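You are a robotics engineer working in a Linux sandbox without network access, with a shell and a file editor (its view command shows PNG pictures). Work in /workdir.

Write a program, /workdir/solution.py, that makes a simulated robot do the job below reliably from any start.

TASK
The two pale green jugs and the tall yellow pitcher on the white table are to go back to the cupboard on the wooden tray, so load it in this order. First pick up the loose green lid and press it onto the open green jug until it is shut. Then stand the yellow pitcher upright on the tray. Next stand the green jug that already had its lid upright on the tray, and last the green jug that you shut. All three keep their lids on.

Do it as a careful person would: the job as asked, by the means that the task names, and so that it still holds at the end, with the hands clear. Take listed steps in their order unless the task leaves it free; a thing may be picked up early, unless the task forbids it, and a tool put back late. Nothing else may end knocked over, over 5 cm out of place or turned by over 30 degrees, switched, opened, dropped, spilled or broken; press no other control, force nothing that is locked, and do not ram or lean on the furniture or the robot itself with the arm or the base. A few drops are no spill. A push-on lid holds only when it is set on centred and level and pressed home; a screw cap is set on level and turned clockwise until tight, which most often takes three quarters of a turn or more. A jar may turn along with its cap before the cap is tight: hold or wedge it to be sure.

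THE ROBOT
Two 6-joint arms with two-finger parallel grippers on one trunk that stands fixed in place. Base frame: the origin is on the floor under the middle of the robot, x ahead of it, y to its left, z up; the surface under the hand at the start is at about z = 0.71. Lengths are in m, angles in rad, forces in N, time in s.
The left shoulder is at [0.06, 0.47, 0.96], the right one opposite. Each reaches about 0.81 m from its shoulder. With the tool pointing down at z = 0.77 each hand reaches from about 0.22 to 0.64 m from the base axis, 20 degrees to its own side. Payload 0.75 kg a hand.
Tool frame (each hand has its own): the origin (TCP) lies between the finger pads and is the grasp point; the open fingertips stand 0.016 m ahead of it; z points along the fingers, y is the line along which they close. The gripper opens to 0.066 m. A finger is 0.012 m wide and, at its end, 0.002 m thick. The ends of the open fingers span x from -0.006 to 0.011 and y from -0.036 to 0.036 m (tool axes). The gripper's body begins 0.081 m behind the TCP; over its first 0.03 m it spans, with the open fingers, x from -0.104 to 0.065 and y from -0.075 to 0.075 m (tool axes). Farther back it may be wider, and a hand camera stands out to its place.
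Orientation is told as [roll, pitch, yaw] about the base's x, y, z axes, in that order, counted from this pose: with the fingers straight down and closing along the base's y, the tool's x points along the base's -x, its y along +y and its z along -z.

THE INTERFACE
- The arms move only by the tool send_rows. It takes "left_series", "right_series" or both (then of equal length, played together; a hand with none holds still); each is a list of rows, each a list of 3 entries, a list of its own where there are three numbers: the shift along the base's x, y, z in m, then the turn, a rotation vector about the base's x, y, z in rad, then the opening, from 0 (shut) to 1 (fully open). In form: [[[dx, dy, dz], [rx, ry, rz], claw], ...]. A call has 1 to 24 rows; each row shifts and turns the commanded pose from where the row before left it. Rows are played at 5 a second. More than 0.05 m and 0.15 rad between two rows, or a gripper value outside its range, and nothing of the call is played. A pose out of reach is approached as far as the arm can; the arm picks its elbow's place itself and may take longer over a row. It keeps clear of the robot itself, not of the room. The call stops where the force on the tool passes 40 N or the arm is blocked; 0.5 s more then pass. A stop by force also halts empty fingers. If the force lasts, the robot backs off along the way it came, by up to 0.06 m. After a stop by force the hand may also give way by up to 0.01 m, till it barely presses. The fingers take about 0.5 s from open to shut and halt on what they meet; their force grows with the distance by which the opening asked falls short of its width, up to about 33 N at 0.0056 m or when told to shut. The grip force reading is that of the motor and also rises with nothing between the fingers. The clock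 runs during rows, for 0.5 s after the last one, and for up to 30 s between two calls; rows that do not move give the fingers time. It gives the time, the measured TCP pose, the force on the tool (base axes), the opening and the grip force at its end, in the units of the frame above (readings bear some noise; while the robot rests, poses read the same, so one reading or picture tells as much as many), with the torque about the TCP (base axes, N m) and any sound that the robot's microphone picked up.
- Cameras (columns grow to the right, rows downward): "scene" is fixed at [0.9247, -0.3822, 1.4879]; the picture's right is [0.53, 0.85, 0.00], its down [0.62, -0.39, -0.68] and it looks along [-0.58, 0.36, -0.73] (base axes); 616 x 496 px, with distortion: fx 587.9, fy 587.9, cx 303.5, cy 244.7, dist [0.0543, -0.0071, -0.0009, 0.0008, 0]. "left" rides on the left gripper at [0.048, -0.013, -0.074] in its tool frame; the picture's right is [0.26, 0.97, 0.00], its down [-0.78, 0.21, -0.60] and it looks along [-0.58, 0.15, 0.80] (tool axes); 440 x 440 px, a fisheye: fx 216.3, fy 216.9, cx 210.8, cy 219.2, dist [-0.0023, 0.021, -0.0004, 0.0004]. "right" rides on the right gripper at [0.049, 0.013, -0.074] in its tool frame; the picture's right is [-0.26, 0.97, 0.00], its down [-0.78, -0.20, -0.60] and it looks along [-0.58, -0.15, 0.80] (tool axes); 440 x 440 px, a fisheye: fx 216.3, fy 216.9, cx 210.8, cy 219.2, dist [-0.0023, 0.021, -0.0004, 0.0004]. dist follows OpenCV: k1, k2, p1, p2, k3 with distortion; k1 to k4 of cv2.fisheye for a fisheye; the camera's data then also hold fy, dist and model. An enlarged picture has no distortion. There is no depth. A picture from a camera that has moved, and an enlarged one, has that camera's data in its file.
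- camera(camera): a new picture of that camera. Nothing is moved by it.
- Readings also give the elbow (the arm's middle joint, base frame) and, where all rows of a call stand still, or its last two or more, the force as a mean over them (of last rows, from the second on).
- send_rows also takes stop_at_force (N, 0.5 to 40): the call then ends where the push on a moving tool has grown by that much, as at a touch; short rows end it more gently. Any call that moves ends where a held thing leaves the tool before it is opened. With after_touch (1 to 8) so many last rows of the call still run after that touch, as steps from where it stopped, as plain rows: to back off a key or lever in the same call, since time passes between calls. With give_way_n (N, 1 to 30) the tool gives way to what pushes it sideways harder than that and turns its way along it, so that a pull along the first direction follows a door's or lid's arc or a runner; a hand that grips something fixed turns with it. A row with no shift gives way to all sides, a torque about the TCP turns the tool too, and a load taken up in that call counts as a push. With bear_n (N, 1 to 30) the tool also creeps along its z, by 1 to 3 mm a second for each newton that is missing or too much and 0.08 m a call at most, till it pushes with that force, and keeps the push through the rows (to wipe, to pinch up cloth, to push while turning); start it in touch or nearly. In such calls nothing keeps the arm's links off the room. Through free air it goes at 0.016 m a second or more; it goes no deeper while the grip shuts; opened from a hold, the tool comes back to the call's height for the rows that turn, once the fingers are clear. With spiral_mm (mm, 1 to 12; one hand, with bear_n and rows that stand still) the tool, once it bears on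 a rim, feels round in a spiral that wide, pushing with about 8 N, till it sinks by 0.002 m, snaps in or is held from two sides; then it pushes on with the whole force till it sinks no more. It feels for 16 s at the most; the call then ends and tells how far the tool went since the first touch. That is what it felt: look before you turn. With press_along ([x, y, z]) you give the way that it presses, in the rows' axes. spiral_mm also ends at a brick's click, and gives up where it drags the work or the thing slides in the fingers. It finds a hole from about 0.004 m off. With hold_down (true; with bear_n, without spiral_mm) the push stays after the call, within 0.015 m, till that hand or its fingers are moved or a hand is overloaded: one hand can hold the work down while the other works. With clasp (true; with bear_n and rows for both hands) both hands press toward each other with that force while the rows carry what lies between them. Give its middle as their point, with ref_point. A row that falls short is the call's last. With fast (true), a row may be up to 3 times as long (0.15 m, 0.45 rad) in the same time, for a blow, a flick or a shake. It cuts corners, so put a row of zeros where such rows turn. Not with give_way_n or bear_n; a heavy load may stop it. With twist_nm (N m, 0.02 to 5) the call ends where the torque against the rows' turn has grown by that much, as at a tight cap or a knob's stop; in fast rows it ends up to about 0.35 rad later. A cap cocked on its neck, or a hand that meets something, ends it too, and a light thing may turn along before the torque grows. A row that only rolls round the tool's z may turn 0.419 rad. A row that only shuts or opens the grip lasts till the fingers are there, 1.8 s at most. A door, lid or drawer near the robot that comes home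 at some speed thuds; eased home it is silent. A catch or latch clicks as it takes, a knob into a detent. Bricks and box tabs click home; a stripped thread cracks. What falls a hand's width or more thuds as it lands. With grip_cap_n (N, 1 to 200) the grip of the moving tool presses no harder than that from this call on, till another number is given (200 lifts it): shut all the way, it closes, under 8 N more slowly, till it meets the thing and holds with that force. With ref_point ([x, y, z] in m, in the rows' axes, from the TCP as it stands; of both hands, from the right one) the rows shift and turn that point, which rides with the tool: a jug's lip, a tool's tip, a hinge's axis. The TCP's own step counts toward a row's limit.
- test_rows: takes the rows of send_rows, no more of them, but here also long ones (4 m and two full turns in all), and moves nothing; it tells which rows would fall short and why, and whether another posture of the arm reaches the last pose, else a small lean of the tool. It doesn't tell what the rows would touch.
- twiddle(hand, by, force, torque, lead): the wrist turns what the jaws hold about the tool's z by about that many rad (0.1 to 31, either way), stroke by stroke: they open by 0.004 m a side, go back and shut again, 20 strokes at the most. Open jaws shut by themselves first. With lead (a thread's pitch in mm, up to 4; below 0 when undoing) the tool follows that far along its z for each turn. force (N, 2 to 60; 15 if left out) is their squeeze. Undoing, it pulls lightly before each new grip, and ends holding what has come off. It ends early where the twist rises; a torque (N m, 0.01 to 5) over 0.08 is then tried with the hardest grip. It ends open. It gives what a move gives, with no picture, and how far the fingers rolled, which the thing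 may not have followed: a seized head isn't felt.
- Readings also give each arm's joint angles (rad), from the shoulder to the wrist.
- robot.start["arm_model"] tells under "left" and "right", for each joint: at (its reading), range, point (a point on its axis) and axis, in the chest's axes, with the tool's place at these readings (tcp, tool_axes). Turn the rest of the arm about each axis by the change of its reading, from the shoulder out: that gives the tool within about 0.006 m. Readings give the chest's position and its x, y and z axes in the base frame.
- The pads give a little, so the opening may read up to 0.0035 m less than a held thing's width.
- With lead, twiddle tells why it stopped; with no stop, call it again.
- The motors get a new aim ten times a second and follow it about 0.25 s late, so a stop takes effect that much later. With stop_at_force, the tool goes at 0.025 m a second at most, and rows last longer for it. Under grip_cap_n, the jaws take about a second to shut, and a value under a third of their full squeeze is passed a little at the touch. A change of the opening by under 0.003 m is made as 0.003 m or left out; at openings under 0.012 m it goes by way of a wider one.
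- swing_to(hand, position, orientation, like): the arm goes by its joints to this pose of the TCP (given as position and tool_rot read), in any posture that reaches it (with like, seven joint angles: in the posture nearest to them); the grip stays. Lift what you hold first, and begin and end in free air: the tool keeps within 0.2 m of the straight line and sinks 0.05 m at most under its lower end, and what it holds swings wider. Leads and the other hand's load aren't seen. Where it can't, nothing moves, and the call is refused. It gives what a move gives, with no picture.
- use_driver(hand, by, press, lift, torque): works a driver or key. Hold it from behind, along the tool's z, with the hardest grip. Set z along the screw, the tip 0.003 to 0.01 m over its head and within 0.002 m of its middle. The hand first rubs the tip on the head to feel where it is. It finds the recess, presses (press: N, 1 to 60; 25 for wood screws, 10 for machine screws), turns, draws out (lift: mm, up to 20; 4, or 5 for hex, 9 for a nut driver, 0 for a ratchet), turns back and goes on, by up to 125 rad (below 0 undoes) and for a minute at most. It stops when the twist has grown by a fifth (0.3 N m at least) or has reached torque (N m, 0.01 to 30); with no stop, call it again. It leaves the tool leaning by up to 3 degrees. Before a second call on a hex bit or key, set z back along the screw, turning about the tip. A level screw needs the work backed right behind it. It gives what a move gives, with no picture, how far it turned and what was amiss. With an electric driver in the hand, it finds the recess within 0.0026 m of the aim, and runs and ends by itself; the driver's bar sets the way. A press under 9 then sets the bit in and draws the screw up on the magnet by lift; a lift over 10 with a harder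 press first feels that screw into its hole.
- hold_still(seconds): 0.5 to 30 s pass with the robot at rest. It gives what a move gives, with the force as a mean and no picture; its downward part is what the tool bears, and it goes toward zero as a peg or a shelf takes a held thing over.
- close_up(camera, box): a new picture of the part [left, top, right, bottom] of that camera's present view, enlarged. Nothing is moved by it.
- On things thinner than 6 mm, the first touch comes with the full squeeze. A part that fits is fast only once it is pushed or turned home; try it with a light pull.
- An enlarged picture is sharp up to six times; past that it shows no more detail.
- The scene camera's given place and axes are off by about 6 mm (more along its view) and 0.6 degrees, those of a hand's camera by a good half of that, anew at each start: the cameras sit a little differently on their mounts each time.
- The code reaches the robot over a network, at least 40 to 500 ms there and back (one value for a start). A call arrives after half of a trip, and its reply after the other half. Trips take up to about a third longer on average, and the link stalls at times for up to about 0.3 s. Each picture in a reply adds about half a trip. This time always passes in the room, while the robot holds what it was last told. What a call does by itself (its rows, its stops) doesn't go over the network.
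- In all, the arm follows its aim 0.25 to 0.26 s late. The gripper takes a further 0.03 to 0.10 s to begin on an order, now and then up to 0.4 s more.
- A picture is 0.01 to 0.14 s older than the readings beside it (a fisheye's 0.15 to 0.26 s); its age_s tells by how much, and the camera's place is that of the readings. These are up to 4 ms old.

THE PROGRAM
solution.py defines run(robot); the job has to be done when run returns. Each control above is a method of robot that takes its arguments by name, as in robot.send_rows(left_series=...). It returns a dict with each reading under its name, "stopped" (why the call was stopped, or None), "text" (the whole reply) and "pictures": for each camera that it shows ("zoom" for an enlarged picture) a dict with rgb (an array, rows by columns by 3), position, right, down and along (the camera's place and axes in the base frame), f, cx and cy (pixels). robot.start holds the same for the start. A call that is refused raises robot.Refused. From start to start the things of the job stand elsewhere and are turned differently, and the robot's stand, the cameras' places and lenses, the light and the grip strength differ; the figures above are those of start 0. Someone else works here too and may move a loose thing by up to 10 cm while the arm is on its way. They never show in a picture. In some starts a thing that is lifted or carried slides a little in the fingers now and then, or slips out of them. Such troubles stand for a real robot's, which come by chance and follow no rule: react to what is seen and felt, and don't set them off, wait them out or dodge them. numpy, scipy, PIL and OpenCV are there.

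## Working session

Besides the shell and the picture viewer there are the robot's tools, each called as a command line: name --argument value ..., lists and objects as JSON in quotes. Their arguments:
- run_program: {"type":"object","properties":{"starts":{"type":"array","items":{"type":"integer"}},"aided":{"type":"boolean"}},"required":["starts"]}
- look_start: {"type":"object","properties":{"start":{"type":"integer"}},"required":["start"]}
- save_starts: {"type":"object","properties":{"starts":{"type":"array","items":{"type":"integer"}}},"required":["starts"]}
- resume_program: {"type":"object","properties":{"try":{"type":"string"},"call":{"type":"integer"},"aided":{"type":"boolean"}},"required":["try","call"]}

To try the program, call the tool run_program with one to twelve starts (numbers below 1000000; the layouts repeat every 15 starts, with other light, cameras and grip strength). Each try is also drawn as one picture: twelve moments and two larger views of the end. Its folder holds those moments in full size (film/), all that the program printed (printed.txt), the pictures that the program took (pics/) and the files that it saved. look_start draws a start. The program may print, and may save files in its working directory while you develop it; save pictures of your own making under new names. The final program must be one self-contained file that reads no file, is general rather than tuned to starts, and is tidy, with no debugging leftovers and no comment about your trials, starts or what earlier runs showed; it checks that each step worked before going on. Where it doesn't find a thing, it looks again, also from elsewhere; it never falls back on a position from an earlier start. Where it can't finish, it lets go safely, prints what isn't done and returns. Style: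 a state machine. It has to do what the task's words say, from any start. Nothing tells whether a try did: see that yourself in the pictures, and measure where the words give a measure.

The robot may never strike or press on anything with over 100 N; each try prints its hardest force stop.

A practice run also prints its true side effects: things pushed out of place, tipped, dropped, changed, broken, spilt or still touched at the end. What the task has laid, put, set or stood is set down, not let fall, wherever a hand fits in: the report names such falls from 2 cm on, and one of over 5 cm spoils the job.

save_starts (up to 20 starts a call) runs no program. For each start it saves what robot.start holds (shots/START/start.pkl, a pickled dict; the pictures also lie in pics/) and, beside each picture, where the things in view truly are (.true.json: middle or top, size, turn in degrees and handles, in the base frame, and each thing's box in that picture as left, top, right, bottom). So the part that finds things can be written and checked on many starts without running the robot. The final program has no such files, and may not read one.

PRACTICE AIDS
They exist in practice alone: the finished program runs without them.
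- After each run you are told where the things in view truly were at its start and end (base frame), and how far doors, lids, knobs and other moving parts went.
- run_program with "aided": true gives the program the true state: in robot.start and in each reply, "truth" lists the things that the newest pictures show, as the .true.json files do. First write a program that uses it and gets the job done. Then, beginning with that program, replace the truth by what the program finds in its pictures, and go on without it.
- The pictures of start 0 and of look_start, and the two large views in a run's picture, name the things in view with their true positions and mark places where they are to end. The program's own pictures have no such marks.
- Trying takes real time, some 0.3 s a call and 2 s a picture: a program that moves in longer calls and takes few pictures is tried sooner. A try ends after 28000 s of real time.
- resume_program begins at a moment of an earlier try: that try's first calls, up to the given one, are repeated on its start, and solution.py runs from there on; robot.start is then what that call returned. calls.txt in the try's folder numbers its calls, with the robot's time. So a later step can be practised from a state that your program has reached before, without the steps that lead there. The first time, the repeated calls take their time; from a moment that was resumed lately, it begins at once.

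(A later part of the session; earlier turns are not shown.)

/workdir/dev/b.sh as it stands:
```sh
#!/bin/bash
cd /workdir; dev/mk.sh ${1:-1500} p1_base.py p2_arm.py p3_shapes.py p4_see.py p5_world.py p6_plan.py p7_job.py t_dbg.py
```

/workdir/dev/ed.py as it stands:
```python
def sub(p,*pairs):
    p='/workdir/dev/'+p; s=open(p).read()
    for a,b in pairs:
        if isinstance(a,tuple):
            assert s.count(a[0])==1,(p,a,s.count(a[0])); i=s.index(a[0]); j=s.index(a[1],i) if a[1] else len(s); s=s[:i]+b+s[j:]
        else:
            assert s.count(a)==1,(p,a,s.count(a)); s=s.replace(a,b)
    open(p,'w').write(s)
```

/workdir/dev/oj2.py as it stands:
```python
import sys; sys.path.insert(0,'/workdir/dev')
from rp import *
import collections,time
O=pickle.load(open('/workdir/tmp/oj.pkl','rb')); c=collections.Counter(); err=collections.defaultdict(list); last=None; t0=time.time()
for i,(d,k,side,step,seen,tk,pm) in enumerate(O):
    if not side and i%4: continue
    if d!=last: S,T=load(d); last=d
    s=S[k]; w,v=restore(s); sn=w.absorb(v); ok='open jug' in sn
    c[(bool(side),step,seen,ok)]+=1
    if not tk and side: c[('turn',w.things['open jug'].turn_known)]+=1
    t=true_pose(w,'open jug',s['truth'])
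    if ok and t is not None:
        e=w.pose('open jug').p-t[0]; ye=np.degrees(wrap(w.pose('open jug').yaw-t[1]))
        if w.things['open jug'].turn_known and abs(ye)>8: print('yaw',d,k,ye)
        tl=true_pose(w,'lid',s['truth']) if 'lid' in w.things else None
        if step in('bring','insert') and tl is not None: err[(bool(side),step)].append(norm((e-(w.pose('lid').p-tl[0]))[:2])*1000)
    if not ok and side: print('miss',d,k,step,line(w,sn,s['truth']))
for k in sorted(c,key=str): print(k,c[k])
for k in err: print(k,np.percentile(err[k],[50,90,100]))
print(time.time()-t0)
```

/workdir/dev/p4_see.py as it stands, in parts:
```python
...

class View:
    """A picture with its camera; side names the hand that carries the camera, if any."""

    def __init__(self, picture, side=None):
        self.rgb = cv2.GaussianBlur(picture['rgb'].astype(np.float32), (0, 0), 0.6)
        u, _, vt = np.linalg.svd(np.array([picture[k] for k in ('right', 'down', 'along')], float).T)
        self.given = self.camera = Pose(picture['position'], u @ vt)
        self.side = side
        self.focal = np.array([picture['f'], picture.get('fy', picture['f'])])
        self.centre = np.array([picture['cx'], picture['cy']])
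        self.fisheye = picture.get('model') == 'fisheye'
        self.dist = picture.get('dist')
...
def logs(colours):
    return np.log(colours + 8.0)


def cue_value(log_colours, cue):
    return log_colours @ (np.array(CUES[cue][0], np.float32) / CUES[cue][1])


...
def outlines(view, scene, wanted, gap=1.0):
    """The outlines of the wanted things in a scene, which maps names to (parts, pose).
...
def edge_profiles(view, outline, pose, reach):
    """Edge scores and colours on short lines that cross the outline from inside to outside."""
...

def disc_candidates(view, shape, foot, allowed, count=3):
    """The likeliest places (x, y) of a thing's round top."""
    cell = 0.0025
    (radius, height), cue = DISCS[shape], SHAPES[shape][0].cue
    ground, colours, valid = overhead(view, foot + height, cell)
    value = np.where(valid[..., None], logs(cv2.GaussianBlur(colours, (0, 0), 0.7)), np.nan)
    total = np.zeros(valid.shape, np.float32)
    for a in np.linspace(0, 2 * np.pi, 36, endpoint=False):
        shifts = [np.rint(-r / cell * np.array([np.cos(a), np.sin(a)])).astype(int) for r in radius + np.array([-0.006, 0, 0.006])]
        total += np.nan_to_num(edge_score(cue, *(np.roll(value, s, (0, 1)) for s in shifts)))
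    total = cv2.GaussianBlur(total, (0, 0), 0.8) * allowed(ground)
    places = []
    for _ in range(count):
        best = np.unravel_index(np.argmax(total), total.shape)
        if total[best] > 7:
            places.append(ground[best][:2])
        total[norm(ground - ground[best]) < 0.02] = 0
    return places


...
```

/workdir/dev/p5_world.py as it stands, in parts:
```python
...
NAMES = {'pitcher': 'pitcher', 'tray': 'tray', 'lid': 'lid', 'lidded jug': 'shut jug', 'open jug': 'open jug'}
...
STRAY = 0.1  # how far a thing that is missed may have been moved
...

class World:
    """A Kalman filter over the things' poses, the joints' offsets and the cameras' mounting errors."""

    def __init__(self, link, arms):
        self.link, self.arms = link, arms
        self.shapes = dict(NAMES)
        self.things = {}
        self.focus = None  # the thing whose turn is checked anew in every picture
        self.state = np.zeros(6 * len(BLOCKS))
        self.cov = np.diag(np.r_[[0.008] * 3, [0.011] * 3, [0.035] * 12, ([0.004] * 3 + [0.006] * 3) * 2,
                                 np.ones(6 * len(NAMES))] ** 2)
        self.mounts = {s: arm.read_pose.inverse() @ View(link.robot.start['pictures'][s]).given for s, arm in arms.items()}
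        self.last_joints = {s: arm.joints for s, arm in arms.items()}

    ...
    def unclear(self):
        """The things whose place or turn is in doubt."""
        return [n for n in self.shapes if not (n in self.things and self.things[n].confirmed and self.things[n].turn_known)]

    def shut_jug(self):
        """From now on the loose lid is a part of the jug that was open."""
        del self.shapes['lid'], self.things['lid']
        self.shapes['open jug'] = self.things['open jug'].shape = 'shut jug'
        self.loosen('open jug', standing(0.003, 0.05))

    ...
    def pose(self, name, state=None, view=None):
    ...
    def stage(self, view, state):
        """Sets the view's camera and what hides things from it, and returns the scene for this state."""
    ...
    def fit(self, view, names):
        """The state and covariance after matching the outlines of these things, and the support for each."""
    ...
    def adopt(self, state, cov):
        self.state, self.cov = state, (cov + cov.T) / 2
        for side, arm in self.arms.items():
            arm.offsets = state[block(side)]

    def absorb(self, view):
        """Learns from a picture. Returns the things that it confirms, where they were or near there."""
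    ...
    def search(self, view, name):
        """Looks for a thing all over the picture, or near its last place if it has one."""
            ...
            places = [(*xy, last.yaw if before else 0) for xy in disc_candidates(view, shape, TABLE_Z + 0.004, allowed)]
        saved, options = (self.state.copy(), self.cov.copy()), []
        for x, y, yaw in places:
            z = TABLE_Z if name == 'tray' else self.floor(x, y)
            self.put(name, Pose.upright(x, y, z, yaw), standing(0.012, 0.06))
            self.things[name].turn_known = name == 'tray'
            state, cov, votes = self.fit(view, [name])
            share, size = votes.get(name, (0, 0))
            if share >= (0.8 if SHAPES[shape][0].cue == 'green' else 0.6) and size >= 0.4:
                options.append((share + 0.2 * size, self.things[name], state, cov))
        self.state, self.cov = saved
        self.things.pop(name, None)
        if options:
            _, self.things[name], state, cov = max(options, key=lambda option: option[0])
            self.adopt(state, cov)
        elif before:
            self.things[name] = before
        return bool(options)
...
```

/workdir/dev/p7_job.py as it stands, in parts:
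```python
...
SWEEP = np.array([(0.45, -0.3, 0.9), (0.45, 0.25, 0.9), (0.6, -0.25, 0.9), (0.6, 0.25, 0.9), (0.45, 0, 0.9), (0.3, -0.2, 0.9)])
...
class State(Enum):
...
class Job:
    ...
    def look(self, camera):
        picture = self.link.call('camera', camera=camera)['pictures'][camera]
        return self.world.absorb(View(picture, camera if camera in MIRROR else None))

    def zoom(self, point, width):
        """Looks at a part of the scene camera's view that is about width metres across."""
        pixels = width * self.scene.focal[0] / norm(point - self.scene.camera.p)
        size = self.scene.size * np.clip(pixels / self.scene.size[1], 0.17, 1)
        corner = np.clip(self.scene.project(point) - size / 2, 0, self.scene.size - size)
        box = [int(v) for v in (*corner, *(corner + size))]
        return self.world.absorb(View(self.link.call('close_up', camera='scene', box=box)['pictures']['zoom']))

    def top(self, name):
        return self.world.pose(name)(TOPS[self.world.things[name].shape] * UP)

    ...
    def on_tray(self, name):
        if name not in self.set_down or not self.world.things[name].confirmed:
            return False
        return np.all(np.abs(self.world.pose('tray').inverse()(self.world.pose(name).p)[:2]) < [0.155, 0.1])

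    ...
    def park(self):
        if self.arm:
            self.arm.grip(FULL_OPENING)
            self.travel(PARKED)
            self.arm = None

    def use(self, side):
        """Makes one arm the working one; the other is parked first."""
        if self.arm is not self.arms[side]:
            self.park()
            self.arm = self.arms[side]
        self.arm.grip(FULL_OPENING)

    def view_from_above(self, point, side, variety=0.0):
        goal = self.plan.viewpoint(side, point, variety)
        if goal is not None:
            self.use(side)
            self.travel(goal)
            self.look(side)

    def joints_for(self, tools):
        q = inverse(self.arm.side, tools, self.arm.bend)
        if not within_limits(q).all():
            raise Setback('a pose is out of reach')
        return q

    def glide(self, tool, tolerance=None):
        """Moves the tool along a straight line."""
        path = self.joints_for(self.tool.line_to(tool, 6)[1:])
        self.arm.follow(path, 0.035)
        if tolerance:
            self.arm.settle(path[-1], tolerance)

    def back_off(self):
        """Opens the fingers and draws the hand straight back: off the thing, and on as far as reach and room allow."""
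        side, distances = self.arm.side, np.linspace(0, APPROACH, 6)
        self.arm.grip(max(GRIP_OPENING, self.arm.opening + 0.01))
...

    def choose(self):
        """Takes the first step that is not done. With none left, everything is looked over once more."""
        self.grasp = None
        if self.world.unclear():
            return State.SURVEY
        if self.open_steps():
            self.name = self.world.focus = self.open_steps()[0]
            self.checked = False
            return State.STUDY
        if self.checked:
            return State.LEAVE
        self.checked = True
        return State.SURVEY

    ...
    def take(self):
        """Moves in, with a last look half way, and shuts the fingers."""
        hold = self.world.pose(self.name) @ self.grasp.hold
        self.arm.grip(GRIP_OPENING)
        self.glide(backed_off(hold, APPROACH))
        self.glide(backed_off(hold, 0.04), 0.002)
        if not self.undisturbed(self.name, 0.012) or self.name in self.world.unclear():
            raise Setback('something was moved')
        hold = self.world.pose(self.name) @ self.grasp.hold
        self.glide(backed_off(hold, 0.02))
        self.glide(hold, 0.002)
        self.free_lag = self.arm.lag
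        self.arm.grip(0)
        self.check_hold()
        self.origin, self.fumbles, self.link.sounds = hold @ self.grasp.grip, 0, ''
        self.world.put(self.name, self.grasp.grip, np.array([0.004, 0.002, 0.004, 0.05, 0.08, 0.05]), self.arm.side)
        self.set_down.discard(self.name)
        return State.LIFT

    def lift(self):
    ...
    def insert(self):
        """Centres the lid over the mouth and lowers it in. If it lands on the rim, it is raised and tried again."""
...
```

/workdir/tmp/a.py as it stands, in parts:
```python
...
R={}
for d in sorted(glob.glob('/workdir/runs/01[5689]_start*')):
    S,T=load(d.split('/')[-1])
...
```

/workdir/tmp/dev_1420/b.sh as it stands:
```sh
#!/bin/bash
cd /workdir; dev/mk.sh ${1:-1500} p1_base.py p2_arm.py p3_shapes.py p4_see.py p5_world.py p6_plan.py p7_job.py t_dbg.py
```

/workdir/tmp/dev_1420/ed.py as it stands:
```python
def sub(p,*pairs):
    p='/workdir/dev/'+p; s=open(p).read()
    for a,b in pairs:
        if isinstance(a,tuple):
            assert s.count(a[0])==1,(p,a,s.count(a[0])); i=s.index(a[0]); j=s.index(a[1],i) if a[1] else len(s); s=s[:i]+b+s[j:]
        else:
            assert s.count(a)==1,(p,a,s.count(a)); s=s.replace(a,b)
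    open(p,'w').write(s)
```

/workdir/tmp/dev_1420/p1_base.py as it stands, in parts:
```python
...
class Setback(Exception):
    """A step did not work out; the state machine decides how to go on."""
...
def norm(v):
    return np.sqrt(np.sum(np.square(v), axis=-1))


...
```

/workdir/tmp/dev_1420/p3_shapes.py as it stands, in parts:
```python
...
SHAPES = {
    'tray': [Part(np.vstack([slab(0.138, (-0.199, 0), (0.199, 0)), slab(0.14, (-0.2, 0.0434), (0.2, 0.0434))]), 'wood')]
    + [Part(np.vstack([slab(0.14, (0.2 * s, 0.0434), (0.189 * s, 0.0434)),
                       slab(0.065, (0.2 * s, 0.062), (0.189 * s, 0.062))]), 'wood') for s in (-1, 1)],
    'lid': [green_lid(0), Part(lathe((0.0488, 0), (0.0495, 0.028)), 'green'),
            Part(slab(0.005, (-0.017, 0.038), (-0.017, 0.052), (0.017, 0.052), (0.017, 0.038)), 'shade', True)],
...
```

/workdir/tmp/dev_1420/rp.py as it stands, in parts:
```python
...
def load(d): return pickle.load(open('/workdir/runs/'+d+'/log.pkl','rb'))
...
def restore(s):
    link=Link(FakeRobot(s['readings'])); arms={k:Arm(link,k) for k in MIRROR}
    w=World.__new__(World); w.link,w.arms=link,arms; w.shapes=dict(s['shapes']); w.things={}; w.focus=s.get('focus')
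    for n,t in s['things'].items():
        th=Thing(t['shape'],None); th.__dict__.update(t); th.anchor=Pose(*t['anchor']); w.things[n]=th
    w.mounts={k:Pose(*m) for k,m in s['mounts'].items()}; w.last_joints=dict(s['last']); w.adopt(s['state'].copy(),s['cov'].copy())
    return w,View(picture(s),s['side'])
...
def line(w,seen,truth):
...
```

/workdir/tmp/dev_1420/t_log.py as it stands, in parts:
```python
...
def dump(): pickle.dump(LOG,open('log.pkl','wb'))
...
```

```bash
cd /workdir; head -40 runs/020_start3002/log.txt | cut -c1-200; cat dev/ty.py; echo; cat dev/ty2.py; cat dev/lab.py; cat dev/mk.sh; ls runs; diff <(sed -n '/^def edge_score/,/^def silh/p' tmp/dev_1420/p4_see.py) <(sed -n '/^def edge_score/,/^def silh/p' dev/p4_see.py)
```

```text
START None call 0 t 0 
SURVEY None call 6 t 18 
  o000 scene 3.0s +P(-2.9 11.7 -0) +T +L? +J?(-2.5 10.1 124) +O?
  o001 scene 0.7s +P(-3.5 10.4 0) -T -L? -J? -O?
  o002 scene 1.4s +P(-3.1 11.5 0) +T +L? +J?(-2.1 10.7 124) -O?
  o003 scene 0.8s -P +T +L? +J?(-1.9 11.2 124) -O?
  o004 scene 0.7s -P +T +L? +J?(-1.9 11.2 124) -O?
  o005 scene 1.2s +P(-3.3 10.8 0) -T -L? -J? +O?
  o006 scene 1.4s -P +T +L +J?(-2.3 10.3 123) +O?
  o007 scene 0.6s -P +T +L +J?(-2.3 10.3 123) -O?
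  o008 left 1.1s -P +T -L +J(2.9 8.3 1) -O?
  o009 scene 0.9s +P(0.7 9.4 -0) +T +L(1.7 9.5 -5) -J +O?
  o010 right 0.8s +P(2.2 8.8 -0) +T(0.8 8.3 0) +L(1.9 8.2 -5) -J -O?
  o011 scene 0.8s +P(2.0 8.7 -0) +T(0.7 8.2 0) +L(2.0 8.2 -6) -J +O?
  o012 left 0.9s +P(4.3 5.1 0) +T(2.0 5.1 0) +L(3.1 4.5 -5) -J -O?
  o013 scene 0.8s +P(4.3 5.0 0) +T(2.0 4.9 0) +L(3.2 4.6 -5) -J -O?
  o014 right 0.9s +P(4.6 5.4 0) +T(2.3 4.8 0) +L(3.1 4.5 -5) -J -O?
  o015 scene 0.8s +P(4.6 5.4 0) +T(2.2 4.7 0) +L(3.3 4.6 -6) -J -O?
  o016 left 1.0s +P(5.6 4.2 0) +T(3.5 4.0 0) +L(4.4 3.2 -6) -J -O?
  o017 scene 0.8s +P(5.7 4.1 0) +T(3.5 3.8 0) +L(4.5 3.3 -6) -J -O?
  o018 right 1.0s -P +T(3.0 3.0 0) +L(3.8 2.9 -6) -J -O?
  o019 scene 0.9s +P(4.7 4.0 0) +T(2.8 3.2 0) +L(3.7 3.3 -6) +J(3.3 3.2 1) +O?
  o020 left 0.3s -P +T(3.1 3.3 -0) +L(3.9 3.2 -6) +J(3.5 3.2 1) -O?
  o021 scene 0.9s +P(5.0 3.9 0) +T(3.1 3.3 0) +L(4.0 3.2 -6) -J +O?
  o022 right 1.0s -P +T(3.5 3.4 0) +L(4.3 3.5 -6) +J(3.8 3.5 1) -O?
  o023 scene 0.9s +P(5.5 4.2 0) +T(3.4 3.4 0) +L(4.5 3.4 -6) -J +O?
  o024 left 1.0s +P(5.8 3.8 0) +T(3.8 3.3 0) +L(4.8 2.7 -6) -J -O?
  o025 scene 1.0s +P(5.9 3.7 0) +T(3.8 3.2 0) +L(4.9 2.8 -6) -J +O?
  o026 right 1.0s -P +T(3.3 2.3 0) +L(4.2 2.3 -6) -J -O?
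  o027 scene 1.0s +P(4.9 3.1 0) +T(3.2 2.3 0) +L(4.2 2.4 -6) -J +O?
  o028 left 1.0s +P(5.2 2.9 0) +T(3.6 2.4 0) +L(4.4 2.0 -6) -J -O?
  o029 scene 0.8s +P(5.2 2.9 0) +T(3.5 2.4 0) +L(4.5 2.0 -7) -J -O?
  o030 right 1.0s -P +T(3.4 2.2 0) +L(4.1 2.0 -7) +J(3.5 2.4 2) -O?
  o031 scene 0.9s +P(4.4 2.7 0) +T(3.2 2.1 0) +L(4.0 2.2 -7) -J +O?
  o032 left 1.0s +P(4.5 2.5 0) +T(3.6 2.1 0) +L(4.2 1.7 -7) -J -O?
survey: could not make out the open jug
RECOVER None call 81 t 202 w 0.0659
SURVEY None call 81 t 202 w 0.0659
  o033 scene 1.6s +P(4.7 2.4 0) +T +L +J(3.8 1.8 2) +O?
  o034 scene 1.0s +P(4.6 2.2 0) -T -L -J +O?
# margins of right and wrong winners in the search for a handle's direction
import sys; sys.path.insert(0,'/workdir/dev')
from rp import *
part=int(sys.argv[1]); out=[]; yaws=np.linspace(0,2*np.pi,90,endpoint=False)
for d in sorted(glob.glob('/workdir/runs/01[89]_start*'))[part::2]:
    S,T=load(d.split('/')[-1])
    for k,s in enumerate(S[:-1]):
        if s['step'] not in('survey','study','reach','take','release') or (k%4 and not s['side']): continue
        w,v=restore(s); st,cv_,votes=w.fit(v,[*w.things,'fingers']); w.adopt(st,cv_)
        for n in VESSELS:
            if n not in w.things or w.things[n].carrier or n not in votes or votes[n][0]<SURE or votes[n][1]<0.3: continue
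            t=true_pose(w,n,s['truth'])
            if t is None: continue
            sc=w.stage(v,w.state); sc[n]=SHAPES[w.things[n].shape],sc[n][1]
            V=turn_scores(v,sc,n,yaws); b=np.argmax(V); riv=V[np.abs(wrap(yaws-yaws[b]))>0.5].max()
            out.append((d.split('/')[-1],k,n,w.things[n].shape,s['side'],s['step'],round(V[b]-max(riv,0),3),round(np.degrees(wrap(yaws[b]-t[1])))))
    pickle.dump(out,open('/workdir/tmp/ty%d.pkl'%part,'wb'))

import pickle,numpy as np
O=pickle.load(open('/workdir/tmp/ty0.pkl','rb'))+pickle.load(open('/workdir/tmp/ty1.pkl','rb'))
for sh in('open jug','shut jug','pitcher'):
  for hand in(False,True):
    o=[x for x in O if x[3]==sh and bool(x[4])==hand]
    g=[x[6] for x in o if abs(x[7])<12]; b=[x[6] for x in o if abs(x[7])>=12]
    print(sh,hand,len(g),np.round(np.percentile(g,[5,25,50,90]),3) if g else '',len(b),np.round(sorted(b)[-5:],3))
for x in sorted([x for x in O if abs(x[7])>=12],key=lambda x:-x[6])[:6]: print(x)
import sys,pickle,glob,time
sys.path.insert(0,'/workdir/dev')
import data
from mont import mont
def use(*files):
    g=sys._getframe(1).f_globals
    for f in files: exec(compile(open('/workdir/dev/'+f).read(),f,'exec'),g)
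    for k,v in g.items(): globals().setdefault(k,v)
    np.set_printoptions(suppress=True,linewidth=200,precision=4)
def truth_poses(things):
    return {k:Pose.upright(v[0],v[1],0.719 if k=='lid' else 0.71,v[2]) for k,v in data.poses(things).items()}
def read_pose(o,h): return Pose(o[h+'_position'],Rotation.from_euler('xyz',o[h+'_tool_rot']).as_matrix()@DOWN)
def draw(view,shapes,poses,scale=1,gain=1.5,match=False):
    im=cv2.resize(np.clip(view.rgb*gain,0,255).astype(np.uint8),None,fx=scale,fy=scale,interpolation=cv2.INTER_CUBIC)
    for o in outlines(view,shapes,poses):
        for p in view.project(poses[o.name](o.points)):
            cv2.circle(im,tuple(np.round(((p+.5)*scale-.5)*16).astype(int)),12,(255,0,0) if o.cue!='tint' else (0,0,255),-1,cv2.LINE_AA,4)
    return im
#!/bin/bash
# usage: mk.sh seconds files...
cd /workdir; w=$1; shift
( echo "WATCH=$w"; cat dev/wd.py; for f in "$@"; do cat dev/$f; echo; done ) > solution.py
python3 -m py_compile solution.py && echo built
002_start11
002_start12
002_start2
003_start12
003_start2
004_start0
005_start0
006_start0
007_start0
007_start17
007_start19
008_start0
008_start17
008_start19
009_start0
009_start14
009_start6
010_start16
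010_start20
010_start22
010_start24
010_start26
010_start27
010_start28
010_start32
011_start13
011_start5
012_start5
013_start0
014_start0
015_start1
015_start2
015_start3
015_start4
015_start5
015_start6
015_start7
015_start8
016_start1
016_start10
016_start11
016_start12
016_start13
016_start14
016_start5
016_start6
016_start9
018_start100
018_start101
018_start102
018_start103
018_start104
018_start105
018_start106
018_start107
019_start2001
019_start2002
019_start2003
019_start2004
019_start2005
019_start2006
019_start2007
019_start2008
019_start2009
019_start2010
019_start2011
019_start2012
020_start3000
020_start3001
020_start3002
020_start3003
2,4c2,6
<     """How much three cue values across a line look like the outline of that cue (0 to 1)."""
<     if cue == 'rim':
<         step = middle - 0.7 * np.maximum(inner, outer) - 0.3 * np.minimum(inner, outer)
---
>     """How much three log colours across a line look like the outline of that cue (0 to 1)."""
>     if cue == 'rim':  # a bright line against a dark ground, the end of a faint tint against a light one
>         rises = cue_value(middle - inner, cue), cue_value(middle - outer, cue)
>         tinge = cue_value(middle - outer, 'tint') * (cue_value(inner, 'green') < 2)
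>         step = np.maximum(0.7 * np.minimum(*rises) + 0.3 * np.maximum(*rises), 1.6 * tinge)
6,7c8,9
<         step = np.abs(inner - outer) if cue == 'shade' else inner - outer
<     return 1 - 1 / (1 + np.maximum(step, 0) ** 2)
---
>         step = cue_value(inner - outer, cue)
>     return 1 - 1 / (1 + (step if cue == 'shade' else np.maximum(step, 0)) ** 2)
```

```bash
cd /workdir; export OMP_NUM_THREADS=1; python3 - <<'E'
import sys; sys.path.insert(0,'dev')
from ed import sub
sub('p4_see.py',
("        tinge = cue_value(middle - outer, 'tint') * (cue_value(inner, 'green') < 2)\n        step = np.maximum(0.7 * np.minimum(*rises) + 0.3 * np.maximum(*rises), 1.6 * tinge)\n",
 "        step = np.maximum(0.7 * np.minimum(*rises) + 0.3 * np.maximum(*rises), 1.6 * cue_value(middle - outer, 'tint'))\n        step = step * (np.maximum(cue_value(inner, 'tint'), cue_value(middle, 'tint')) < PALE)\n"),
("}\n\n\nclass View:","}\nPALE = 3.5  # the tint of a jug's wall stays under this; lids and the pitcher lie above it\n\n\nclass View:"),
("allowed, count=3):","allowed, count=4):"))
E
cat > dev/tg.py <<'E'
# absolute tint at the open jug's rim (true pose), per picture
import sys; sys.path.insert(0,'/workdir/dev')
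from rp import *
out=[]
for d in sorted(glob.glob('/workdir/runs/01[5689]_start*')):
    S,T=load(d.split('/')[-1])
    for k,s in enumerate(S[:-1]):
        if s['step'] not in('survey','study','reach') or 'lid' not in s['shapes'] or 'open jug' not in s['seen']: continue
        s2=S[k+1]
        w,v=restore(s); st,cv_,votes=w.fit(v,[*w.things,'fingers']) if 'open jug' in w.things else (None,None,{})
        if 'open jug' not in votes: continue
        sc=w.stage(v,st)
        for o in outlines(v,sc,['open jug']):
            if o.part.cue=='rim' and len(o.points)>10:
                px,nr,score,col=edge_profiles(v,o,sc['open jug'][1],4)
                t=cue_value(logs(col),'tint'); m=np.maximum(t[:,4],t[:,2])
                out.append((d.split('/')[-1],k,s['side'],*np.percentile(m,[10,50,90])))
pickle.dump(out,open('/workdir/tmp/tg.pkl','wb'))
A=np.array([o[3:] for o in out]); print(len(A)); print(np.percentile(A,[0,5,50,95,99,100],axis=0))
for o in sorted(out,key=lambda o:-o[4])[:12]: print(o[:3],np.round(o[3:],1))
E
timeout 550 python3 dev/tg.py
```

```text
269
[[-0.0832  0.1833  0.4441]
 [ 0.476   0.9375  1.2284]
 [ 1.2914  1.6265  1.9947]
 [ 1.8529  2.2355  2.8787]
 [ 1.9663  2.6478  5.3767]
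 [ 2.2666  2.691   6.5888]]
('016_start11', 1, None) [1.9 2.7 4.3]
('016_start11', 6, None) [1.9 2.7 5. ]
('016_start11', 8, None) [2.  2.7 5.5]
('016_start11', 15, None) [1.9 2.6 3.1]
('016_start11', 5, None) [1.9 2.6 5.4]
('018_start105', 9, 'left') [2.3 2.6 2.8]
('016_start11', 13, None) [1.8 2.6 3.1]
('016_start11', 9, None) [2.  2.5 3.1]
('016_start11', 11, None) [1.9 2.5 3.1]
('016_start11', 2, None) [1.9 2.4 6.6]
('018_start105', 15, None) [2.  2.4 3. ]
('018_start105', 3, None) [2.  2.3 2.9]
```

```bash
cd /workdir; export OMP_NUM_THREADS=1; python3 - <<'E'
import sys; sys.path.insert(0,'dev')
from ed import sub
sub('p4_see.py',
("        step = np.maximum(0.7 * np.minimum(*rises) + 0.3 * np.maximum(*rises), 1.6 * cue_value(middle - outer, 'tint'))\n        step = step * (np.maximum(cue_value(inner, 'tint'), cue_value(middle, 'tint')) < PALE)\n",
 "        tinge = cue_value(middle - outer, 'tint') * (np.maximum(cue_value(inner, 'tint'), cue_value(middle, 'tint')) < PALE)\n        step = np.maximum(0.7 * np.minimum(*rises) + 0.3 * np.maximum(*rises), 1.6 * tinge)\n"))
E
cat > dev/gh.py <<'E'
# forget a thing (or all of them) and search everywhere: ghosts and misses
import sys; sys.path.insert(0,'/workdir/dev')
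from rp import *
import collections
part=int(sys.argv[1]); out=[]; rng=np.random.default_rng(part); t0=time.time()
dirs=sorted(glob.glob('/workdir/runs/01[5689]_start*'))+glob.glob('/workdir/runs/020_start300[013]')
for d in dirs[part::2]:
    d=d.split('/')[-1]; S,T=load(d)
    ks=[k for k,s in enumerate(S[:-1]) if k and s['step'] in('survey','study','reach','release') and len(s['things'])==len(s['shapes']) and not any(t['carrier'] for t in s['things'].values())]
    early=[k for k in ks if 'lid' in S[k]['shapes']]; late=[k for k in ks if k not in early]
    for k in [*rng.permutation(early)[:7],*rng.permutation(late)[:3]]:
        s=S[k]
        w,v=restore(s); st,cv_,votes=w.fit(v,[*w.things,'fingers']); w.adopt(st,cv_)
        for n in list(w.things):
            if n=='tray' and rng.random()<0.5: continue
            keep=dict(w.things),w.state.copy(),w.cov.copy(); p=w.pose(n); del w.things[n]
            f=w.search(v,n); e=norm((w.pose(n).p-p.p)[:2]) if f else None
            out.append((d,int(k),n,w.shapes[n],s['side'],votes.get(n,(0,0)),e,w.pose(n).p if f else None))
            w.things=keep[0]; w.adopt(keep[1],keep[2])
    pickle.dump(out,open('/workdir/tmp/gh%d.pkl'%part,'wb'))
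print(time.time()-t0)
E
cat > dev/gh2.py <<'E'
import pickle,numpy as np,collections
O=pickle.load(open('/workdir/tmp/gh0.pkl','rb'))+pickle.load(open('/workdir/tmp/gh1.pkl','rb'))
c=collections.defaultdict(lambda:[0,0,0,0])
for d,k,n,sh,side,(share,size),e,p in O:
    key=(sh,bool(side)); 
    if e is not None and e>0.03: c[key][2]+=1; print('ghost',d,k,n,side,round(share,2),round(size,2),round(e,3),np.round(p,3))
    elif e is not None: c[key][0]+=1
    elif size>0.6 and share>0.55: c[key][1]+=1
    else: c[key][3]+=1
print('found missed ghost notinview')
for k in sorted(c): print(k,c[k])
E
(timeout 560 python3 dev/gh.py 0 & timeout 560 python3 dev/gh.py 1; wait); python3 dev/gh2.py
```

```text
349.859179019928
358.7811779975891
ghost 015_start1 11 tray right 0.84 0.68 0.136 [ 0.409 -0.138  0.71 ]
ghost 015_start5 9 open jug right 0.99 0.14 0.193 [ 0.541 -0.221  0.719]
ghost 015_start5 11 pitcher right 0.46 0.33 0.243 [ 0.865 -0.512  0.71 ]
ghost 016_start1 28 pitcher right 0.71 0.29 0.047 [ 0.697 -0.383  0.71 ]
ghost 016_start5 9 pitcher right 0.41 0.33 0.332 [ 0.937 -0.553  0.71 ]
ghost 016_start9 8 tray right 0.85 0.67 0.125 [ 0.413 -0.168  0.71 ]
ghost 019_start2008 12 tray right 0.82 0.56 0.047 [ 0.48  -0.073  0.71 ]
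ghost 020_start3001 10 lid None 0.05 1.0 0.068 [ 0.491 -0.152  0.719]
ghost 016_start12 14 pitcher right 0.87 0.24 0.209 [ 0.842 -0.426  0.71 ]
ghost 016_start14 14 open jug right 0.94 0.13 0.185 [ 0.462 -0.085  0.719]
ghost 019_start2005 10 open jug right 0.82 0.15 0.182 [ 0.521 -0.141  0.719]
ghost 020_start3003 33 pitcher right 0.85 0.29 0.218 [ 0.848 -0.362  0.71 ]
found missed ghost notinview
('lid', False) [114, 0, 1, 61]
('lid', True) [92, 0, 0, 12]
('open jug', False) [117, 0, 0, 59]
('open jug', True) [44, 0, 3, 57]
('pitcher', False) [144, 2, 0, 87]
('pitcher', True) [80, 3, 5, 76]
('shut jug', False) [133, 1, 0, 156]
('shut jug', True) [61, 14, 0, 149]
('tray', False) [48, 3, 0, 64]
('tray', True) [37, 5, 3, 43]
```

```bash
cd /workdir; for d in runs/01[5689]_start* runs/020_start300[013]; do awk '/^SURVEY/{s++} /^CHOOSE/{if(!c){printf "%d:%d ", n,h; c=1}} /^  o[0-9]/{n++; if($2!="scene")h++}' $d/log.txt; done; echo; grep -n "stray\|STRAY" dev/p[1-7]*.py | cut -c1-170
```

```text
24:9 7:1 6:0 8:1 6:0 15:4 16:5 6:0 25:9 30:12 16:4 11:2 17:5 11:2 6:0 15:4 8:1 6:0 6:0 6:0 23:8 14:4 12:3 42:15 12:2 6:0 10:2 14:4 10:2 6:0 14:4 19:6 14:4 14:4 6:0 6:0 8:1 6:0 8:1 6:0 
dev/p5_world.py:8:STRAY = 0.1  # how far a thing that is missed may have been moved
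dev/p5_world.py:27:        self.stray = 0.0
dev/p5_world.py:29:    def miss(self, stray=STRAY):
dev/p5_world.py:30:        """Notes that the thing is not where it was, but probably within stray of there."""
dev/p5_world.py:31:        self.confirmed, self.stray = False, max(self.stray, stray)
dev/p5_world.py:184:            if name not in seen and (not thing or thing.stray or share < SURE and size >= 0.25):
dev/p5_world.py:191:                thing.confirmed, thing.stray = True, 0.0
dev/p5_world.py:213:            return free & (norm((ground - last.p)[..., :2]) < 0.06 + max(before.stray, STRAY)) if before else free
dev/p6_plan.py:122:                if thing.stray:
dev/p6_plan.py:123:                    solids.append(solids[-1] + min(thing.stray, STRAY) * np.array([0, 0, 0, 0, 1, 1, 0, 0, 0]))
dev/p7_job.py:80:        seen |= self.zoom(self.top(name), width + 2 * self.world.things[name].stray) | self.look(self.arm.side)
dev/p7_job.py:225:            near = name in things and things[name].stray < 0.3
dev/p7_job.py:227:            self.zoom(point, 0.3 + things[name].stray if near else 0.45)
dev/p7_job.py:231:                things[name].miss(things[name].stray + 0.05)
```

```bash
cd /workdir; export OMP_NUM_THREADS=1; python3 - <<'E'
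import sys; sys.path.insert(0,'dev')
from ed import sub
sub('p5_world.py',
(("        self.stray = 0.0\n\n    def miss","\n\nclass World"),
"""        self.stray = 0.0
        
    def miss(self):
        \"\"\"Notes that the thing is not where it was, but probably near there.\"\"\"
        self.confirmed, self.stray = False, STRAY
""".replace("        \n","\n")),
("        self.focus = None  # the thing whose turn is checked anew in every picture\n",
 "        self.focus = None  # the thing whose turn is checked anew in every picture\n        self.strikes = dict.fromkeys(NAMES, 0)\n        self.ruled_out = {}\n"),
("    def shut_jug(self):",
'''    def strike(self, name):
        """Counts a look that left a thing in doubt. Every fifth rules its place out as a false sighting, or back in."""
        self.strikes[name] += 1
        if self.strikes[name] % 5 == 0:
            self.ruled_out[name] = [self.pose(name).p] if name in self.things else []
            self.things.pop(name, None)

    def shut_jug(self):'''),
("< 0.06 + max(before.stray, STRAY)) if before","< 0.06 + STRAY) if before"),
("""            if share >= (0.8 if SHAPES[shape][0].cue == 'green' else 0.6) and size >= 0.4:
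""","""            fresh = all(norm(self.pose(name, state).p - p) > 0.03 for p in self.ruled_out.get(name, []))
            if fresh and share >= (0.8 if SHAPES[shape][0].cue == 'green' else 0.6) and size >= 0.4:
"""))
sub('p6_plan.py',("min(thing.stray, STRAY) * np.array","thing.stray * np.array"))
sub('p7_job.py',
(("        self.park()\n        things = self.world.things\n","    def choose(self):"),
'''        self.park()
        world, things = self.world, self.world.things
        for name in world.unclear():
            world.strike(name)
        for thing in things.values():
            thing.confirmed = False
        self.look('scene')
        for name in list(things):
            self.zoom(self.top(name), 0.55 if name == 'tray' else 0.3)
        for attempt in range(16):
            if not world.unclear():
                return State.CHOOSE
            name = world.unclear()[0]
            if name not in things:
                self.park()
                self.look('scene')
            point = self.top(name) if name in things else SWEEP[attempt % len(SWEEP)]
            self.zoom(point, 0.3 + things[name].stray if name in things else 0.45)
            if name in world.unclear():
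                self.view_from_above(point, 'left' if point[1] > 0.2 * (-1) ** attempt else 'right', 0.1 * attempt)
            if name in things and not things[name].confirmed:
                things[name].miss()
            if name in world.unclear():
                world.strike(name)
        raise Setback(f'could not make out the {" and the ".join(world.unclear())}')

'''),
("        if name not in self.set_down or not self.world.things[name].confirmed:\n",
 "        if name not in self.set_down or name in self.world.unclear() or 'tray' not in self.world.things:\n"),
("""        self.set_down.discard(self.name)
        return State.LIFT""","""        self.set_down.discard(self.name)
        self.world.strikes = dict.fromkeys(NAMES, 0)
        return State.LIFT"""))
sub('rp.py',("w.focus=s.get('focus')","w.focus=s.get('focus'); w.strikes=dict.fromkeys(NAMES,0); w.ruled_out={}"))
E
sed -n 18,35p dev/p5_world.py
```

```text
class Thing:
    """A thing's shape and rough pose: in the base frame, or in the tool frame of the hand that carries it."""

    def __init__(self, shape, anchor, carrier=None):
        self.shape, self.anchor, self.carrier = shape, anchor, carrier
        self.confirmed = self.turn_known = True
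        self.turn_votes = 0
        self.stray = 0.0

    def miss(self):
        """Notes that the thing is not where it was, but probably near there."""
        self.confirmed, self.stray = False, STRAY


class World:
    """A Kalman filter over the things' poses, the joints' offsets and the cameras' mounting errors."""
```

```bash
cd /workdir; export OMP_NUM_THREADS=1; cat > dev/first.py <<'E'
# replays the first pictures of a logged run from an empty world
import sys; sys.path.insert(0,'/workdir/dev')
from rp import *
for d in sys.argv[1:]:
    S,T=load(d); w,v=restore(S[0]); sn=w.absorb(v); print(d,line(w,sn,S[0]['truth']),{n:np.round(w.pose(n).p[:2],3).tolist() for n in w.things})
E
python3 dev/first.py 020_start3002 019_start2012 015_start2; timeout 500 python3 dev/oj2.py; dev/b.sh 1800
```

```text
020_start3002 +P(-4.0 9.8 -0) +T +L? +J?(-3.2 8.9 124) +O(-4.6 7.3 -0) {'pitcher': [0.504, -0.286], 'tray': [0.576, -0.041], 'lid': [0.532, -0.003], 'lidded jug': [0.669, 0.267], 'open jug': [0.347, -0.146]}
019_start2012 +P(-10.2 -6.1 -1) +T +L? +J?(-13.0 -10.9 124) +O?(-8.7 -6.0 -135) {'pitcher': [0.498, -0.302], 'tray': [0.566, -0.061], 'lid': [0.524, -0.02], 'lidded jug': [0.659, 0.247], 'open jug': [0.343, -0.16]}
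015_start2 +P(15.8 10.1 1) +T +L? +J?(5.6 11.3 124) +O(13.6 5.8 1) {'pitcher': [0.524, -0.286], 'tray': [0.59, -0.039], 'lid': [0.547, -0.002], 'lidded jug': [0.678, 0.269], 'open jug': [0.365, -0.148]}
('turn', False) 2
('turn', True) 62
(False, 'bring', True, True) 12
(False, 'survey', True, True) 41
(True, 'bring', False, True) 16
(True, 'bring', True, True) 11
(True, 'insert', True, True) 6
(True, 'study', False, True) 18
(True, 'study', True, True) 11
(True, 'survey', False, True) 51
(True, 'survey', True, True) 14
(True, 'bring') [1.0492 1.8974 2.2011]
(True, 'insert') [0.7541 1.0425 1.2123]
(False, 'bring') [1.9652 3.15   4.6166]
162.11935329437256
built
```

run_program --starts '[4000,4001,4002,4003,4004,4005,4006,4007]'

```text
start 4000: the program ran to its end; ended at 355 s after 238 calls; force stops 0; side effects: none; picture: runs/021_start4000/film.png
truly, at the start (base frame, m): jug middle [0.431, -0.303, 0.797], turned -90.0 degrees; pitcher middle [0.639, -0.293, 0.826], turned -90.0 degrees; tray top [0.54, -0.073, 0.719], turned 0.0 degrees; jug middle [0.386, 0.225, 0.797], turned -46.0 degrees; jug lid middle [0.4, 0.238, 0.882], turned -46.0 degrees; jug lid middle [0.48, -0.073, 0.745], turned -90.0 degrees; wooden tray middle [0.54, -0.073, 0.741], turned 0.0 degrees; pitcher lid middle [0.66, -0.293, 0.938], turned -90.0 degrees
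truly, at the end (base frame, m): jug middle [0.404, -0.137, 0.806], turned -75.0 degrees; pitcher middle [0.639, -0.117, 0.835], turned -75.0 degrees; tray top [0.54, -0.073, 0.719], turned 0.0 degrees; jug middle [0.531, 0.002, 0.806], turned -151.0 degrees

start 4001: the program ran to its end; ended at 379 s after 252 calls; force stops 0; side effects: none; picture: runs/021_start4001/film.png
truly, at the start (base frame, m): jug middle [0.296, -0.101, 0.797], turned -135.0 degrees; pitcher middle [0.45, -0.241, 0.826], turned -135.0 degrees; tray top [0.536, -0.016, 0.719], turned -45.0 degrees; jug middle [0.692, 0.332, 0.797], turned 111.0 degrees; pitcher lid middle [0.465, -0.256, 0.938], turned -135.0 degrees; jug lid middle [0.494, 0.027, 0.745], turned -135.0 degrees; wooden tray middle [0.536, -0.016, 0.741], turned -45.0 degrees
truly, at the end (base frame, m): jug middle [0.4, 0.039, 0.806], turned -124.0 degrees; pitcher middle [0.559, -0.118, 0.835], turned -75.0 degrees; tray top [0.536, -0.016, 0.719], turned -45.0 degrees; jug middle [0.585, 0.042, 0.806], turned 89.0 degrees

start 4002: the program ran to its end; ended at 329 s after 237 calls; force stops 0; side effects: none; picture: runs/021_start4002/film.png
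truly, at the start (base frame, m): jug middle [0.431, -0.333, 0.797], turned -90.0 degrees; pitcher middle [0.639, -0.323, 0.826], turned -90.0 degrees; tray top [0.54, -0.103, 0.719], turned 0.0 degrees; jug middle [0.414, 0.158, 0.797], turned 8.0 degrees; jug lid middle [0.411, 0.177, 0.882], turned 8.0 degrees; pitcher lid middle [0.66, -0.323, 0.938], turned -90.0 degrees; jug lid middle [0.48, -0.103, 0.745], turned -90.0 degrees; wooden tray middle [0.54, -0.103, 0.741], turned 0.0 degrees
truly, at the end (base frame, m): jug middle [0.405, -0.172, 0.806], turned -61.0 degrees; pitcher middle [0.639, -0.147, 0.835], turned -75.0 degrees; tray top [0.54, -0.103, 0.719], turned 0.0 degrees; jug middle [0.531, -0.058, 0.806], turned -14.0 degrees

start 4003: the program ran to its end; ended at 362 s after 247 calls; force stops 0; side effects: none; picture: runs/021_start4003/film.png
truly, at the start (base frame, m): jug middle [0.43, -0.298, 0.797], turned -90.0 degrees; pitcher middle [0.639, -0.288, 0.826], turned -90.0 degrees; tray top [0.54, -0.068, 0.719], turned 0.0 degrees; jug middle [0.394, 0.232, 0.797], turned -127.0 degrees; jug lid middle [0.409, 0.22, 0.882], turned -127.0 degrees; pitcher lid middle [0.66, -0.288, 0.938], turned -90.0 degrees; jug lid middle [0.48, -0.068, 0.745], turned -90.0 degrees; wooden tray middle [0.54, -0.068, 0.741], turned 0.0 degrees
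truly, at the end (base frame, m): jug middle [0.403, -0.128, 0.806], turned -75.0 degrees; pitcher middle [0.639, -0.113, 0.835], turned -75.0 degrees; tray top [0.54, -0.068, 0.719], turned 0.0 degrees; jug middle [0.503, -0.005, 0.806], turned -108.0 degrees

start 4004: the program ran to its end; ended at 453 s after 248 calls; force stops 0; side effects: none; picture: runs/021_start4004/film.png
truly, at the start (base frame, m): jug middle [0.38, -0.261, 0.797], turned -90.0 degrees; pitcher middle [0.589, -0.251, 0.826], turned -90.0 degrees; tray top [0.49, -0.031, 0.719], turned 0.0 degrees; jug middle [0.369, 0.238, 0.797], turned 46.0 degrees; jug lid middle [0.355, 0.252, 0.882], turned 46.0 degrees; jug lid middle [0.43, -0.031, 0.745], turned -90.0 degrees; pitcher lid middle [0.61, -0.251, 0.938], turned -90.0 degrees; wooden tray middle [0.49, -0.031, 0.741], turned 0.0 degrees
truly, at the end (base frame, m): jug middle [0.356, -0.094, 0.806], turned -76.0 degrees; pitcher middle [0.575, -0.077, 0.835], turned -62.0 degrees; tray top [0.49, -0.031, 0.719], turned 0.0 degrees; jug middle [0.489, 0.033, 0.806], turned 102.0 degrees

start 4005: the program ran to its end; ended at 349 s after 236 calls; force stops 0; side effects: none; picture: runs/021_start4005/film.png
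truly, at the start (base frame, m): jug middle [0.381, -0.235, 0.797], turned -90.0 degrees; pitcher middle [0.589, -0.225, 0.826], turned -90.0 degrees; tray top [0.49, -0.005, 0.719], turned 0.0 degrees; jug middle [0.349, 0.243, 0.797], turned 164.0 degrees; jug lid middle [0.344, 0.224, 0.882], turned 164.0 degrees; jug lid middle [0.43, -0.005, 0.745], turned -90.0 degrees; wooden tray middle [0.49, -0.005, 0.741], turned 0.0 degrees; pitcher lid middle [0.61, -0.225, 0.938], turned -90.0 degrees
truly, at the end (base frame, m): jug middle [0.35, -0.067, 0.806], turned -74.0 degrees; pitcher middle [0.573, -0.049, 0.835], turned -60.0 degrees; tray top [0.49, -0.005, 0.719], turned 0.0 degrees; jug middle [0.456, 0.069, 0.806], turned -141.0 degrees

start 4006: the program ran to its end; ended at 363 s after 251 calls; force stops 0; side effects: none; picture: runs/021_start4006/film.png
truly, at the start (base frame, m): jug middle [0.43, -0.374, 0.797], turned -90.0 degrees; pitcher middle [0.639, -0.364, 0.826], turned -90.0 degrees; tray top [0.54, -0.144, 0.719], turned 0.0 degrees; jug middle [0.402, 0.113, 0.797], turned 146.0 degrees; jug lid middle [0.391, 0.097, 0.882], turned 146.0 degrees; jug lid middle [0.48, -0.144, 0.745], turned -90.0 degrees; pitcher lid middle [0.66, -0.364, 0.938], turned -90.0 degrees; wooden tray middle [0.54, -0.144, 0.741], turned 0.0 degrees
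truly, at the end (base frame, m): jug middle [0.413, -0.217, 0.806], turned -65.0 degrees; pitcher middle [0.64, -0.187, 0.835], turned -79.0 degrees; tray top [0.54, -0.144, 0.719], turned 0.0 degrees; jug middle [0.521, -0.064, 0.806], turned 167.0 degrees; jug lid middle [0.43, -0.209, 0.891], turned -47.0 degrees

start 4007: the program ran to its end; ended at 368 s after 246 calls; force stops 0; side effects: none; picture: runs/021_start4007/film.png
truly, at the start (base frame, m): jug middle [0.338, -0.14, 0.797], turned -135.0 degrees; pitcher middle [0.493, -0.281, 0.826], turned -135.0 degrees; tray top [0.578, -0.055, 0.719], turned -45.0 degrees; jug middle [0.662, 0.242, 0.797], turned -34.0 degrees; pitcher lid middle [0.508, -0.296, 0.938], turned -135.0 degrees; jug lid middle [0.536, -0.013, 0.745], turned -135.0 degrees
truly, at the end (base frame, m): jug middle [0.438, 0.002, 0.806], turned -125.0 degrees; pitcher middle [0.6, -0.151, 0.835], turned -95.0 degrees; tray top [0.578, -0.055, 0.719], turned -45.0 degrees; jug middle [0.583, 0.002, 0.806], turned -34.0 degrees
```

```bash
cd /workdir; for d in runs/021_start*; do echo "== $d: $(grep -c '^  o' $d/log.txt) pics; $(grep '^[A-Z]' $d/log.txt | awk '{printf "%s ", substr($1,1,3)}')"; grep '^[a-z]' $d/log.txt; grep -i "heard" $d/log.txt | tr '\n' ' '; echo; done; ls runs/021_start4004 | head -20; cat runs/021_start4004/printed.txt | tail -5
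```

```text
== runs/021_start4000: 97 pics; STA SUR CHO STU REA TAK LIF BRI INS PRE REL CHO STU REA TAK LIF CAR LOW REL CHO STU REA TAK LIF CAR LOW REL CHO STU REA TAK LIF CAR LOW REL CHO SUR CHO LEA 
   heard snap call 71 t 94.4 
== runs/021_start4001: 100 pics; STA SUR CHO STU REA TAK LIF BRI INS PRE REL CHO STU REA TAK LIF CAR LOW REL CHO STU REA TAK LIF CAR LOW REL CHO STU REA TAK LIF CAR LOW REL CHO SUR CHO LEA 
   heard snap call 77 t 105.0 
== runs/021_start4002: 100 pics; STA SUR CHO STU REA TAK LIF BRI INS PRE REL CHO STU REA TAK LIF CAR LOW REL CHO STU REA TAK LIF CAR LOW REL CHO STU REA TAK LIF CAR LOW REL CHO SUR CHO LEA 
   heard snap call 69 t 87.3 
== runs/021_start4003: 102 pics; STA SUR CHO STU REA TAK LIF BRI INS PRE REL CHO STU REA TAK LIF CAR LOW REL CHO STU REA TAK LIF CAR LOW REL CHO STU REA TAK LIF CAR LOW REL CHO SUR CHO LEA 
   heard snap call 75 t 99.6 
== runs/021_start4004: 103 pics; STA SUR CHO STU REA TAK LIF BRI INS PRE REL CHO STU REA TAK LIF CAR LOW REL CHO STU REA TAK LIF CAR LOW REL CHO STU REA TAK LIF CAR LOW REL CHO SUR CHO LEA 
   heard snap call 74 t 123.2 
== runs/021_start4005: 97 pics; STA SUR CHO STU REA TAK LIF BRI INS PRE REL CHO STU REA TAK LIF CAR LOW REL CHO STU REA TAK LIF CAR LOW REL CHO STU REA TAK LIF CAR LOW REL CHO SUR CHO LEA 
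   heard snap call 72 t 94.3 
== runs/021_start4006: 101 pics; STA SUR CHO STU REA TAK LIF BRI INS PRE REL CHO STU REA TAK LIF CAR LOW REL CHO STU REA TAK LIF CAR LOW REL CHO STU REA TAK LIF CAR LOW REL CHO SUR CHO LEA 
   heard snap call 71 t 90.1 
== runs/021_start4007: 100 pics; STA SUR CHO STU REA TAK LIF BRI INS PRE REL CHO STU REA TAK LIF CAR LOW REL CHO STU REA TAK LIF CAR LOW REL CHO STU REA TAK LIF CAR LOW REL CHO SUR CHO LEA 
   heard snap call 67 t 93.9 
calls.txt
film
film.png
log.pkl
log.txt
o000.jpg
o001.jpg
o002.jpg
o003.jpg
o004.jpg
o005.jpg
o006.jpg
o007.jpg
o008.jpg
o009.jpg
o010.jpg
o011.jpg
o012.jpg
o013.jpg
o014.jpg
```

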